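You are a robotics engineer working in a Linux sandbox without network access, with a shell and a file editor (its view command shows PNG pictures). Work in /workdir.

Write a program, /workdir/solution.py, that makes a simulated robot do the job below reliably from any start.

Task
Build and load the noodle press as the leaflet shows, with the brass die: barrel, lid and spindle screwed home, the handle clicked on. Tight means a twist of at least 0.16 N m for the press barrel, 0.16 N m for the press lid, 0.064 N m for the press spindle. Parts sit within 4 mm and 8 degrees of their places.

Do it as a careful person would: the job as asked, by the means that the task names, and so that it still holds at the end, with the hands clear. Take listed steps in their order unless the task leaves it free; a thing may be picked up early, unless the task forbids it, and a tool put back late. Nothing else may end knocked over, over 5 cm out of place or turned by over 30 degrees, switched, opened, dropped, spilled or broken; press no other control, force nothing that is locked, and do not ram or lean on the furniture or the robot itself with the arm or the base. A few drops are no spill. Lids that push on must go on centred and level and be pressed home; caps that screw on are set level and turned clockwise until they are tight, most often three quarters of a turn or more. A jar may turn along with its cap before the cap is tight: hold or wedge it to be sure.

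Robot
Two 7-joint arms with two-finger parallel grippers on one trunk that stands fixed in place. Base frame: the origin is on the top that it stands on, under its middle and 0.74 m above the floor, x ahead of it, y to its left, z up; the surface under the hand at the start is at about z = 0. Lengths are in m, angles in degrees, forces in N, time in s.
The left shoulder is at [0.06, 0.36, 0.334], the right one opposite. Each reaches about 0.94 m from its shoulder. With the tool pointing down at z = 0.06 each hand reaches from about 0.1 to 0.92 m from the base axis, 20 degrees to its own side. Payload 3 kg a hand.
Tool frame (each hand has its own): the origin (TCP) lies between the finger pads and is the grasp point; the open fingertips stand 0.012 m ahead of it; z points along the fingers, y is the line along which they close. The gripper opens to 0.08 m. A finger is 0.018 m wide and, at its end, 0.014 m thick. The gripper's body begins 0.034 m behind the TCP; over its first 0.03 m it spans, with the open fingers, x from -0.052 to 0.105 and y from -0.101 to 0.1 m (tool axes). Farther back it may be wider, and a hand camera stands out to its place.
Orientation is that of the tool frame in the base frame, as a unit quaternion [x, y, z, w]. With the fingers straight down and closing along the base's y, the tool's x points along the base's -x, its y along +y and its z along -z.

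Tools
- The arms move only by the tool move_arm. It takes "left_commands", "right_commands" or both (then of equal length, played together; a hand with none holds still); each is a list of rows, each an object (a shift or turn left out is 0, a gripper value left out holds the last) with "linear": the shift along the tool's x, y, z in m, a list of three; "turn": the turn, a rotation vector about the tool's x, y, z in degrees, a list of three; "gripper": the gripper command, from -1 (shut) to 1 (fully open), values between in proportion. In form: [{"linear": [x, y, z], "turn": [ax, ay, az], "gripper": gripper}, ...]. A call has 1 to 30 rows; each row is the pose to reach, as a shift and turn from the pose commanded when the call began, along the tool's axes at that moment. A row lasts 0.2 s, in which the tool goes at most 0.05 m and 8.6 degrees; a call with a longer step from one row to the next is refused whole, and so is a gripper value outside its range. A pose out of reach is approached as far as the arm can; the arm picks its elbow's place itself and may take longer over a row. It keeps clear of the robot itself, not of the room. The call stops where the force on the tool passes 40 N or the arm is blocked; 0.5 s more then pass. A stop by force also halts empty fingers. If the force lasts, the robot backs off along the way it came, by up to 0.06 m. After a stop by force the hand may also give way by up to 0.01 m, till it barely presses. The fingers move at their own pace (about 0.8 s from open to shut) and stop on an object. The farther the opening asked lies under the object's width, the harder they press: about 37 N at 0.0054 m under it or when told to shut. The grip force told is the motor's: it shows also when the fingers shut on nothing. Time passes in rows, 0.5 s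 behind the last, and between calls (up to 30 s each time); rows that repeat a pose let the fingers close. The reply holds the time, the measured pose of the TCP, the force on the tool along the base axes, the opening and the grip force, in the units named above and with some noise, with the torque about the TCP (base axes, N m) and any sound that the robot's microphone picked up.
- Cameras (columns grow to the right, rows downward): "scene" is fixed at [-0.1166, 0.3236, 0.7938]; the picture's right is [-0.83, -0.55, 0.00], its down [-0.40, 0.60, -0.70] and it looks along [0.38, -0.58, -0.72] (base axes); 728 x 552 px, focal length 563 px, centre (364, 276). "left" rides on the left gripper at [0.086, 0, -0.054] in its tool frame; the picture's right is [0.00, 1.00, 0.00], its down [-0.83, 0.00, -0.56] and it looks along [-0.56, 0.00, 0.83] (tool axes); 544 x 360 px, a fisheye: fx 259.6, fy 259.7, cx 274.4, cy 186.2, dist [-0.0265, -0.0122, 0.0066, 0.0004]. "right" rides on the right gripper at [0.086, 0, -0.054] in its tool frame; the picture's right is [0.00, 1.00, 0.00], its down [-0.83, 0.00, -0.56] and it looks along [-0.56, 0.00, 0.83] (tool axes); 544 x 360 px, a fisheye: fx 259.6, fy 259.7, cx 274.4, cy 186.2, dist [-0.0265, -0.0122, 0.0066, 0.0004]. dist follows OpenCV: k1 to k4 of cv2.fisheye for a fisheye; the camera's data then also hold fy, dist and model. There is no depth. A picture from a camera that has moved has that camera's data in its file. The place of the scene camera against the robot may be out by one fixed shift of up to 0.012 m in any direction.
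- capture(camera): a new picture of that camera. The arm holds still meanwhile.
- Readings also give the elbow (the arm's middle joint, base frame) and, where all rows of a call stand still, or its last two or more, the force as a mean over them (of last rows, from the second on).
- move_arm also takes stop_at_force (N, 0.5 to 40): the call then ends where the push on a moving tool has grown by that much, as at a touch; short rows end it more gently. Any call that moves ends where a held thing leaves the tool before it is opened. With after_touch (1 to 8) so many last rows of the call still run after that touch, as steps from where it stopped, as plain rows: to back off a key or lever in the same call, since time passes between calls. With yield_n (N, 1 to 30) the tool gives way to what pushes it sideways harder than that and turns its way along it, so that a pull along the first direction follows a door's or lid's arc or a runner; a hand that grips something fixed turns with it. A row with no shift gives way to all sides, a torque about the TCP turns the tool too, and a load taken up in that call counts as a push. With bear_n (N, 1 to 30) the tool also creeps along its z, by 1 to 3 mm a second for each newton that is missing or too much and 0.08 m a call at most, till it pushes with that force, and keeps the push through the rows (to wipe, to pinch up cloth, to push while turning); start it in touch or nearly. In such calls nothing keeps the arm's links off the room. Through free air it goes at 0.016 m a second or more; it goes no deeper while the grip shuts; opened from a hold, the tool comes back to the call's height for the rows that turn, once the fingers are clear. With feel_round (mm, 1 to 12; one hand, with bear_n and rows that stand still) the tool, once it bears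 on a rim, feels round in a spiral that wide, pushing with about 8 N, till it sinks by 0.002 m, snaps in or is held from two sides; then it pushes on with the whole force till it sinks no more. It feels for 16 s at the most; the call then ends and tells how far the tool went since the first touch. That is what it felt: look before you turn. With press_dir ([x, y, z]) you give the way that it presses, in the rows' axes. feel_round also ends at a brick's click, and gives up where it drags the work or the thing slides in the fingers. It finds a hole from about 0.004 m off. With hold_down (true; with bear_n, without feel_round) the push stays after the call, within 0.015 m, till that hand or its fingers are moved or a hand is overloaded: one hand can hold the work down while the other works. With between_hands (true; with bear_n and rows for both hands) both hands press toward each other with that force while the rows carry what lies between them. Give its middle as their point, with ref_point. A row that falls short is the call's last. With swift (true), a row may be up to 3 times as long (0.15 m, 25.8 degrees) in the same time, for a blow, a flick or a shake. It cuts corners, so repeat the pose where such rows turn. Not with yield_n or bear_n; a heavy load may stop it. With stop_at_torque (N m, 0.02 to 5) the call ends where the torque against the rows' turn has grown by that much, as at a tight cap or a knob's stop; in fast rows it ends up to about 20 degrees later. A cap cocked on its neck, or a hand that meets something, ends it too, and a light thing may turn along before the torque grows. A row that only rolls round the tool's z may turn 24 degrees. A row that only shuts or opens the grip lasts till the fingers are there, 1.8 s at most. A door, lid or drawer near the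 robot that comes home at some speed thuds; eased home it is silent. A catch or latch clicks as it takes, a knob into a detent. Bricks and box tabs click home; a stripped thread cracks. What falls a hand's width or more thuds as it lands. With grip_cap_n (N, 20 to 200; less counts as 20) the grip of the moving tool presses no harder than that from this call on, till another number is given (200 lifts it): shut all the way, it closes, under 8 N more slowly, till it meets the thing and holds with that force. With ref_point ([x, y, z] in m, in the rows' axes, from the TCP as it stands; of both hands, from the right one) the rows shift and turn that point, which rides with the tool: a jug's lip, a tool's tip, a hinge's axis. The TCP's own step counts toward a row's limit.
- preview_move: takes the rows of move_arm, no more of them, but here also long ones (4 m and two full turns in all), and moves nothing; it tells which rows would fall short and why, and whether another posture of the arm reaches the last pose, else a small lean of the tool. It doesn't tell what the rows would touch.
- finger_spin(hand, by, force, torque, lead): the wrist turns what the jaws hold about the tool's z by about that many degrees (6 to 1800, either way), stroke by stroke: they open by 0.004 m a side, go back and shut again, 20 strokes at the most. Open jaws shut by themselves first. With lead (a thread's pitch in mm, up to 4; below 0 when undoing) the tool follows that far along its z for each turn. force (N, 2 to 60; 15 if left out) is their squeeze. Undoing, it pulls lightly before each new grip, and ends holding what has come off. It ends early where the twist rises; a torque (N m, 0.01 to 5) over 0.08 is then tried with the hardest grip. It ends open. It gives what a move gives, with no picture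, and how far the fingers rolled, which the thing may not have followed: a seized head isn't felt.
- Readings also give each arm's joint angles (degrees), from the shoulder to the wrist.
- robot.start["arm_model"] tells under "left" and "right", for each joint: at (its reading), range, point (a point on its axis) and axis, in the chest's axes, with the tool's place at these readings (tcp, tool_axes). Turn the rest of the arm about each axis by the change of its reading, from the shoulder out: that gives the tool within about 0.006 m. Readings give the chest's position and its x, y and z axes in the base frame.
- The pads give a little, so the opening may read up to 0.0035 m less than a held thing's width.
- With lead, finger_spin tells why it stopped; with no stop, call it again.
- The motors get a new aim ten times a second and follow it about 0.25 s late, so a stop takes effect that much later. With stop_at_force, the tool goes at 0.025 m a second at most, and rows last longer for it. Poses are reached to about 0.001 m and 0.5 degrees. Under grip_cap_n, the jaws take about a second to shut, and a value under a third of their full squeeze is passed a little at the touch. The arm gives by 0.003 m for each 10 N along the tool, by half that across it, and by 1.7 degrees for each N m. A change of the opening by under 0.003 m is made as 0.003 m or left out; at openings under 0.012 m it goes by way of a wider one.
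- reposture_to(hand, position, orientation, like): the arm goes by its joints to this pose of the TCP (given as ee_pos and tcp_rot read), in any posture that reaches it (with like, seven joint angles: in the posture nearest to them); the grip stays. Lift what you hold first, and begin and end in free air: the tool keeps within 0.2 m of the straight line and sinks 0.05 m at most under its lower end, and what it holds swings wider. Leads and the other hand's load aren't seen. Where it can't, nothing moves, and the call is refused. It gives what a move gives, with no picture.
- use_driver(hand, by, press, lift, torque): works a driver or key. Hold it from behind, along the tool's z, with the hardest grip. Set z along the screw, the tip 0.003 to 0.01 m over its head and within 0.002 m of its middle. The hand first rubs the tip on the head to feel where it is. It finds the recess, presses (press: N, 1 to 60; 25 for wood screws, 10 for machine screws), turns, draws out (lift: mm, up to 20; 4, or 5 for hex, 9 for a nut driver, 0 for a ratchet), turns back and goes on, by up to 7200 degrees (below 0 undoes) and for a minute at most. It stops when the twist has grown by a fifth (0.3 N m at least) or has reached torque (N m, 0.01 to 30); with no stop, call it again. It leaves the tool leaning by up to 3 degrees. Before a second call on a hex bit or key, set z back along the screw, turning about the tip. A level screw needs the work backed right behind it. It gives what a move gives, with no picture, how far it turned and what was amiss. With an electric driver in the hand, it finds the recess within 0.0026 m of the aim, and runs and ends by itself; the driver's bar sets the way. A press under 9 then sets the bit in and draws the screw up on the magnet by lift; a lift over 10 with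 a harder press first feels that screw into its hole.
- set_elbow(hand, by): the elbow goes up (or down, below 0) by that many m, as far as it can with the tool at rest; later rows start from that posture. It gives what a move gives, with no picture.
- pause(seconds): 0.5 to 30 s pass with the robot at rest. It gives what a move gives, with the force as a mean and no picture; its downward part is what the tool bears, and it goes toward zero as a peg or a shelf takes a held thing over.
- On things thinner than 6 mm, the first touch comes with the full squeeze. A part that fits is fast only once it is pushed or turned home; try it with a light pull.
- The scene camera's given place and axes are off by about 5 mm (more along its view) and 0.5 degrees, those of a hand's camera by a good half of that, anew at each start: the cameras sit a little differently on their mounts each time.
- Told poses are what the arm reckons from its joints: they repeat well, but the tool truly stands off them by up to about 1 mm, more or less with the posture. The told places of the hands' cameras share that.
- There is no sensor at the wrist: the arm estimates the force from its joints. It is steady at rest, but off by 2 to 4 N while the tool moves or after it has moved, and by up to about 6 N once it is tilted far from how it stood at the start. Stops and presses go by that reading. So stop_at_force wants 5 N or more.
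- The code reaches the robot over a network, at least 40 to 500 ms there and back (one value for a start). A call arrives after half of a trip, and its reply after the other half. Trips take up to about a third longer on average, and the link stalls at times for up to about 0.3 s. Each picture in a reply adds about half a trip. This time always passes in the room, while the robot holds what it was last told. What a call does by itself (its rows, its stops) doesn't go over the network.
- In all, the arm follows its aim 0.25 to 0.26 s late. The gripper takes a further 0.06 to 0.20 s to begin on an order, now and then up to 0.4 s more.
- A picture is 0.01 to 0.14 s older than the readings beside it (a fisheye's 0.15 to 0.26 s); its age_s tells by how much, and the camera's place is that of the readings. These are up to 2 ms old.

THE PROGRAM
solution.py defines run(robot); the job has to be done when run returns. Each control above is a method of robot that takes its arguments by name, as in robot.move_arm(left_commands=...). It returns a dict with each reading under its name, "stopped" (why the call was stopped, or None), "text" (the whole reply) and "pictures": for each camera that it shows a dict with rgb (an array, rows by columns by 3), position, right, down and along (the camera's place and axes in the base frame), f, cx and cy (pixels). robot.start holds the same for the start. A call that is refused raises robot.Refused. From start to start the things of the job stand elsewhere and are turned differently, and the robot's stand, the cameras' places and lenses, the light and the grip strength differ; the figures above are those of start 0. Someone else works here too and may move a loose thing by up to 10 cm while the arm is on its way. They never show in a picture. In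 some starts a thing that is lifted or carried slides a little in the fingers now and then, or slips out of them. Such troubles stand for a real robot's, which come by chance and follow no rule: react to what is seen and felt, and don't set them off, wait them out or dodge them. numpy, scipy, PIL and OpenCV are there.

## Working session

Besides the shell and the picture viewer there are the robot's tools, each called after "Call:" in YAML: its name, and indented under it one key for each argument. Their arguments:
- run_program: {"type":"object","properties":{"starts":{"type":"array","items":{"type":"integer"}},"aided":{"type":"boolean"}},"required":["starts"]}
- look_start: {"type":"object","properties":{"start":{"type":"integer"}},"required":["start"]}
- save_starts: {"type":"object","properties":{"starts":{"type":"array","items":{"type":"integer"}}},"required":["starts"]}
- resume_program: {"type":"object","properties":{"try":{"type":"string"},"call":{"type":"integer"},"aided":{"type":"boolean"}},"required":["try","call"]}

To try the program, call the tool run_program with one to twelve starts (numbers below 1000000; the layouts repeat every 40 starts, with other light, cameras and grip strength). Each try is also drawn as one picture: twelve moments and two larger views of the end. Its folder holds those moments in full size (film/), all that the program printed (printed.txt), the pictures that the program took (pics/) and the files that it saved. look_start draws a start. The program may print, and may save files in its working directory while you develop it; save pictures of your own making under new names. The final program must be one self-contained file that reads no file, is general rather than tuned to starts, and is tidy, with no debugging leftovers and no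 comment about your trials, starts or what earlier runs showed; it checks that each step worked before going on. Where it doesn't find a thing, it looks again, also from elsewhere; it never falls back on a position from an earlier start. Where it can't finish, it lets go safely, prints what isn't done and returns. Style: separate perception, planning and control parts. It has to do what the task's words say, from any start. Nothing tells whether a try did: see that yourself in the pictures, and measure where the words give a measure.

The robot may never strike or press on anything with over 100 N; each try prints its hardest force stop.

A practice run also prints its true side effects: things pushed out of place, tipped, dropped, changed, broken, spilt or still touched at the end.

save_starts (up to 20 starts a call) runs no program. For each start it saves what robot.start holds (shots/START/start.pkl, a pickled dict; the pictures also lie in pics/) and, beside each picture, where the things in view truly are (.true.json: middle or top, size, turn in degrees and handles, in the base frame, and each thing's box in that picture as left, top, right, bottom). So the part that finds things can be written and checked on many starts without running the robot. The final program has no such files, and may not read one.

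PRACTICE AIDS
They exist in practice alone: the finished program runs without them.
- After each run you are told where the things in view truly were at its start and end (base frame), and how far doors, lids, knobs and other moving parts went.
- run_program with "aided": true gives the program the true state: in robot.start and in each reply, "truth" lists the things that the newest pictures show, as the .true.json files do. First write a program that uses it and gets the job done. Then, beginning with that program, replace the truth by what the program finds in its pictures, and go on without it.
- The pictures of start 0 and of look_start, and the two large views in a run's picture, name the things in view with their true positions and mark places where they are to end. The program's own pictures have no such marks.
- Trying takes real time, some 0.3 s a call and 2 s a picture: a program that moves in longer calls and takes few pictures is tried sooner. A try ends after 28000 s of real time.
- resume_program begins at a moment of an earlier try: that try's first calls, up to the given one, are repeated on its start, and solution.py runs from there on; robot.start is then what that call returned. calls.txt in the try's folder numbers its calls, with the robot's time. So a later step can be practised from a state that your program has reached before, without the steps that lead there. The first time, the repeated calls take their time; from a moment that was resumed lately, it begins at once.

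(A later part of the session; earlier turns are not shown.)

View /workdir/v/a.png

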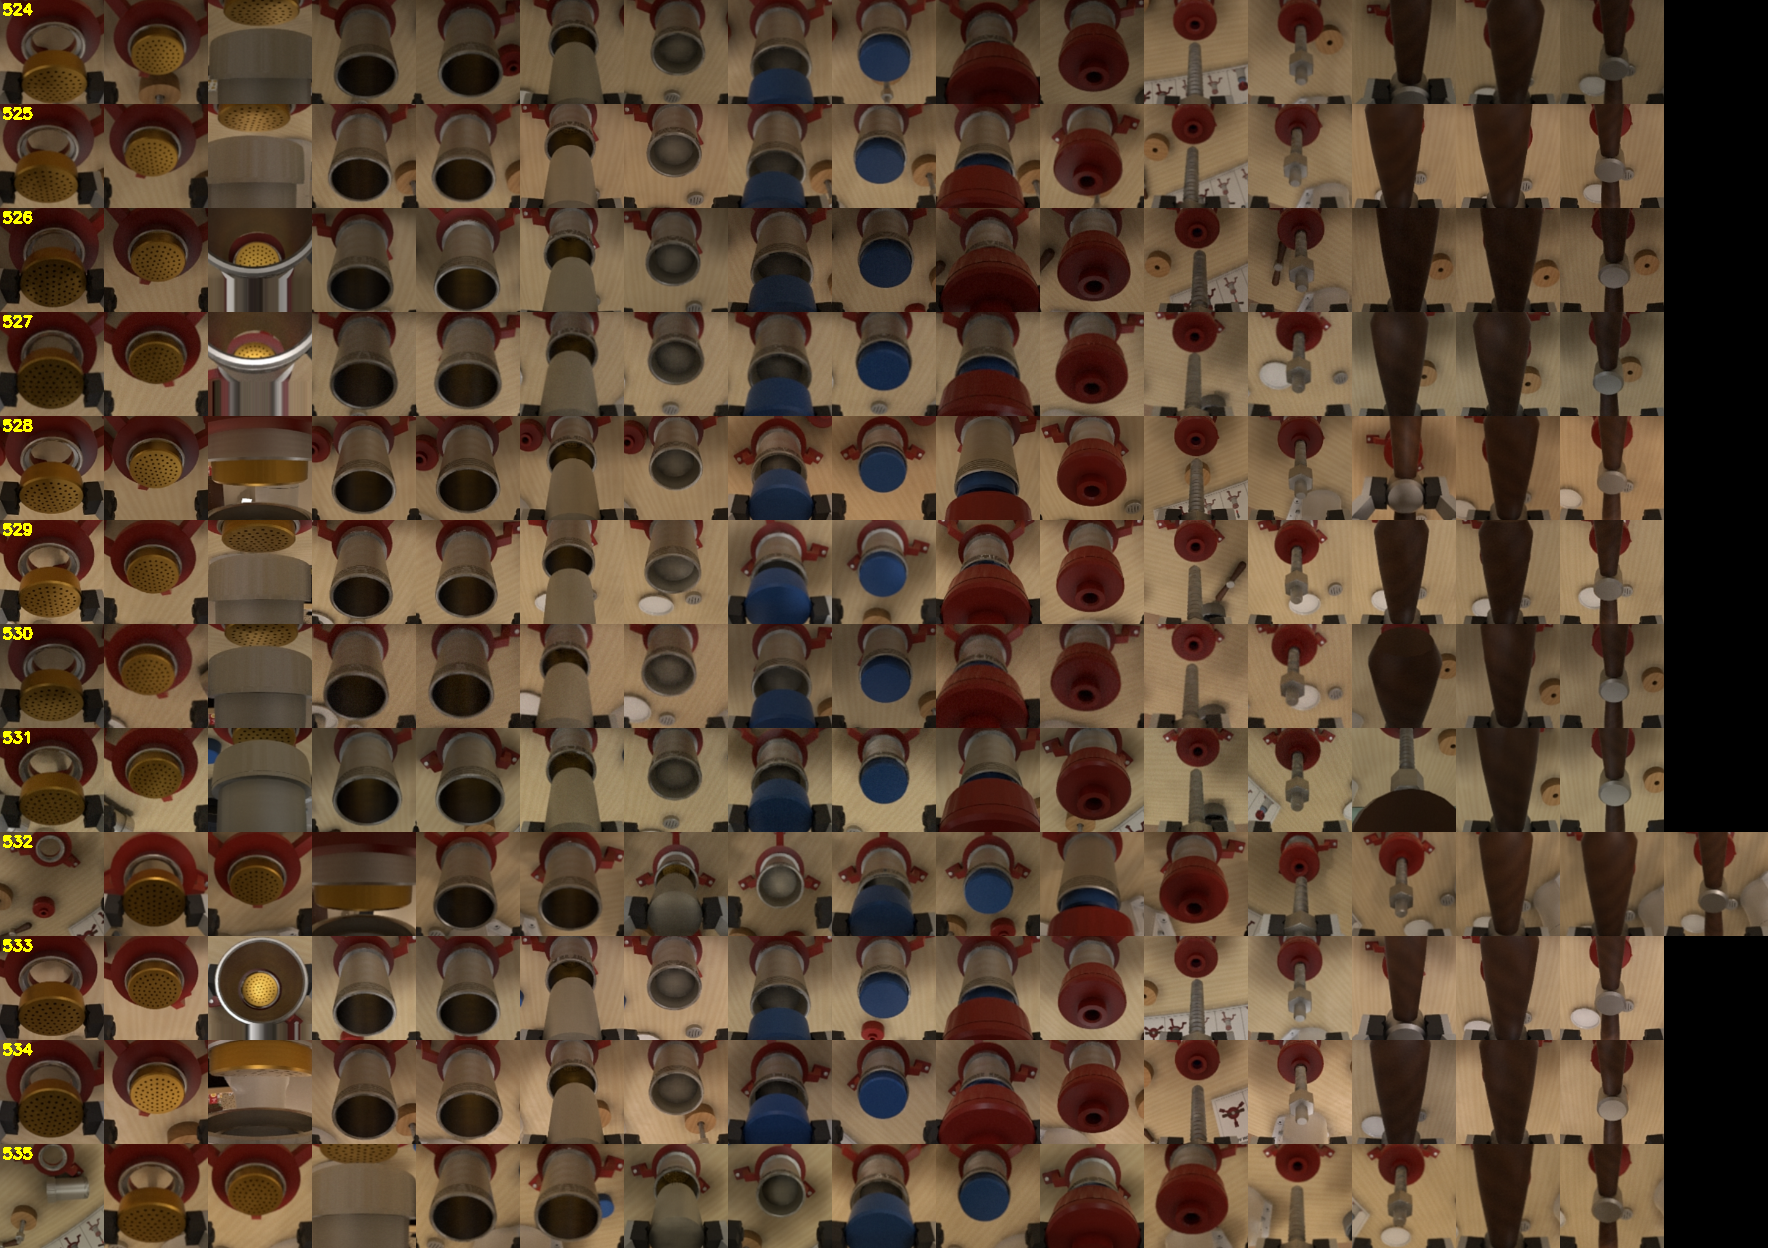

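Call:
run_program:
  starts: [536,537,538,539]

```text
start 536: the program ran to its end; ended at 770 s after 321 calls; force stops 0; side effects: none; picture: runs/114_start536/film.png
truly, at the start (base frame, m): brass vermicelli die middle [0.377, 0.02, 0.007], turned 128.0 degrees; rice dough roll middle [0.336, 0.235, 0.034], turned 76.0 degrees; press piston middle [0.195, -0.19, 0.012], turned -71.0 degrees; press barrel middle [0.457, -0.095, 0.027], turned 57.0 degrees; press lid middle [0.376, -0.21, 0.019], turned 114.0 degrees; press spindle middle [0.309, -0.33, 0.056], turned -114.0 degrees; press handle middle [0.428, -0.465, 0.012], turned 157.0 degrees; leaflet middle [0.63, -0.101, 0.133], turned -89.0 degrees; spindle block middle [0.309, -0.33, 0.015], turned 66.0 degrees
truly, at the end (base frame, m): press barrel middle [0.31, -0.11, 0.108], turned -180.0 degrees; press lid middle [0.31, -0.11, 0.162], turned 83.0 degrees; press spindle middle [0.31, -0.11, 0.217], turned -1.0 degrees; press handle middle [0.31, -0.11, 0.264], turned -90.0 degrees
The press is built and loaded.

start 537: the program ran to its end; ended at 1284 s after 538 calls; force stops 0; side effects: none; picture: runs/114_start537/film.png
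truly, at the start (base frame, m): brass vermicelli die middle [0.362, 0.011, 0.007], turned -87.0 degrees; rice dough roll middle [0.378, 0.182, 0.034], turned 67.0 degrees; press piston middle [0.387, -0.266, 0.012], turned 35.0 degrees; press barrel middle [0.158, 0.129, 0.027], turned -39.0 degrees; press lid middle [0.385, -0.131, 0.019], turned 134.0 degrees; press spindle middle [0.245, -0.214, 0.056], turned -112.0 degrees; press handle middle [0.281, -0.372, 0.012], turned -63.0 degrees; leaflet middle [0.665, 0.028, 0.133], turned -89.0 degrees; dough saucer middle [0.378, 0.182, 0.007], turned 67.0 degrees; steel ribbon die middle [0.26, 0.18, 0.007], turned -90.0 degrees
truly, at the end (base frame, m): press barrel middle [0.31, -0.06, 0.108], turned 120.0 degrees; press lid middle [0.31, -0.06, 0.162], turned 85.0 degrees; press spindle middle [0.31, -0.06, 0.217], turned 14.0 degrees; press handle middle [0.31, -0.06, 0.264], turned 90.0 degrees
Trying again, as the lid slipped out of the fingers.
Trying again, as the spindle slipped out of the fingers.
Trying again, as the handle slipped out of the fingers.
The press is built and loaded.

start 538: the program ran to its end; ended at 866 s after 350 calls; force stops 0; side effects: none; picture: runs/114_start538/film.png
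truly, at the start (base frame, m): brass vermicelli die middle [0.515, 0.201, 0.007], turned -82.0 degrees; rice dough roll middle [0.458, 0.374, 0.034], turned 59.0 degrees; press piston middle [0.342, -0.123, 0.012], turned 35.0 degrees; press barrel middle [0.29, 0.255, 0.027], turned 15.0 degrees; press lid middle [0.445, 0.123, 0.019], turned 89.0 degrees; press spindle middle [0.314, 0.016, 0.056], turned -51.0 degrees; press handle middle [0.302, -0.227, 0.012], turned 176.0 degrees; leaflet middle [0.662, 0.064, 0.133], turned -92.0 degrees; dough saucer middle [0.458, 0.374, 0.007], turned 59.0 degrees
truly, at the end (base frame, m): press barrel middle [0.31, 0.14, 0.108], turned -45.0 degrees; press lid middle [0.31, 0.14, 0.162], turned 13.0 degrees; press spindle middle [0.31, 0.14, 0.217], turned -56.0 degrees; press handle middle [0.31, 0.14, 0.264], turned -90.0 degrees
The press is built and loaded.

start 539: the program ran to its end; ended at 1097 s after 425 calls; force stops 2, the hardest at 40 N; side effects: none; picture: runs/114_start539/film.png
truly, at the start (base frame, m): brass vermicelli die middle [0.414, 0.212, 0.007], turned -55.0 degrees; rice dough roll middle [0.381, 0.521, 0.034], turned 117.0 degrees; press piston middle [0.411, 0.054, 0.012], turned 56.0 degrees; press barrel middle [0.278, 0.267, 0.027], turned 151.0 degrees; press lid middle [0.235, -0.163, 0.019], turned -156.0 degrees; press spindle middle [0.314, -0.007, 0.056], turned -110.0 degrees; press handle middle [0.149, 0.076, 0.012], turned -108.0 degrees; leaflet middle [0.598, 0.244, 0.133], turned -92.0 degrees; dough saucer middle [0.381, 0.521, 0.007], turned 117.0 degrees; spindle block middle [0.314, -0.007, 0.015], turned 70.0 degrees; steel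 ribbon die middle [0.21, 0.43, 0.007], turned -90.0 degrees
truly, at the end (base frame, m): press piston middle [0.26, 0.191, 0.153], turned 116.0 degrees; press barrel middle [0.26, 0.19, 0.108], turned 62.0 degrees; press lid middle [0.26, 0.19, 0.162], turned -113.0 degrees; press spindle middle [0.26, 0.19, 0.217], turned -32.0 degrees; press handle middle [0.26, 0.19, 0.264], turned -89.0 degrees
Trying again, as the fingers did not get hold of the die.
Trying again, as the barrel keeps turning up elsewhere.
The press is built and loaded.
```

```bash
cd /workdir && cmp solution.py dev/final_111.py && echo identical; grep -nE "open\(|pickle|truth|imread|imwrite|np\.load|np\.save|sleep|start [0-9]|TODO|debug" solution.py; grep -n "print(" solution.py; sed -n 1,22p solution.py
```

```text
identical
2384:            print(f"Stopped, as {trouble}.")
2386:        print(f"Not fitted: {', '.join(missing)}." if missing else "The press is built and loaded.")
2395:                print(f"The {arm.name} arm stays where it is, as {trouble}.")
2407:                print(f"Trying again, as {trouble}.")
"""Build and load the noodle press: die, barrel, dough, piston, lid, spindle, handle.

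The file has five parts: geometry and shapes, perception (hand cameras only), planning,
control, and the job itself.  Lengths are in metres and angles in degrees.  A pose is a
4 x 4 matrix.  A part's pose has its origin in the middle of its underside and z along its axis.
"""
from contextlib import suppress
from copy import copy
from dataclasses import dataclass, replace
from functools import cache, cached_property

import cv2
import numpy as np
from scipy import ndimage
from scipy.optimize import least_squares
from scipy.spatial.transform import Rotation

# =============================================================================================
# Geometry and shapes
# =============================================================================================

X, Y, UP = np.eye(3)
```

```bash
cd /workdir && cmp solution.py dev/final_111.py && echo identical; python3 dev/inside.py 114; python3 -c "
import cv2; i=cv2.imread('v/a.png'); cv2.imwrite('v/a.png',i)"; for p in "slipped out" "did not get hold" "not all the way home" "turning up" "built and loaded" "Stopped"; do echo "$p: $(grep -l "$p" runs/11[1-4]_start*/printed.txt | wc -l) tries, $(cat runs/11[1-4]_start*/printed.txt | grep -c "$p") times"; done; for d in runs/11[1-4]_start*; do cmp -s $d/solution.py solution.py || echo differs $d; done
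```

```text
identical
slipped out: 13 tries, 19 times
did not get hold: 8 tries, 8 times
not all the way home: 1 tries, 1 times
turning up: 1 tries, 1 times
built and loaded: 40 tries, 40 times
Stopped: 0 tries, 0 times
```

View /workdir/v/a.png

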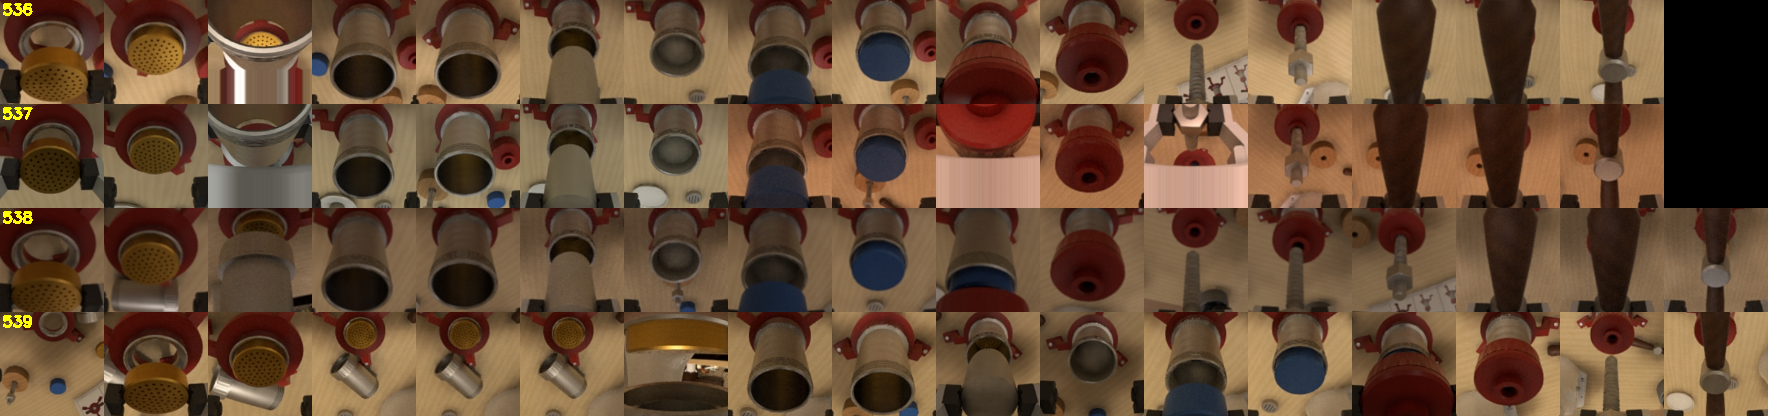

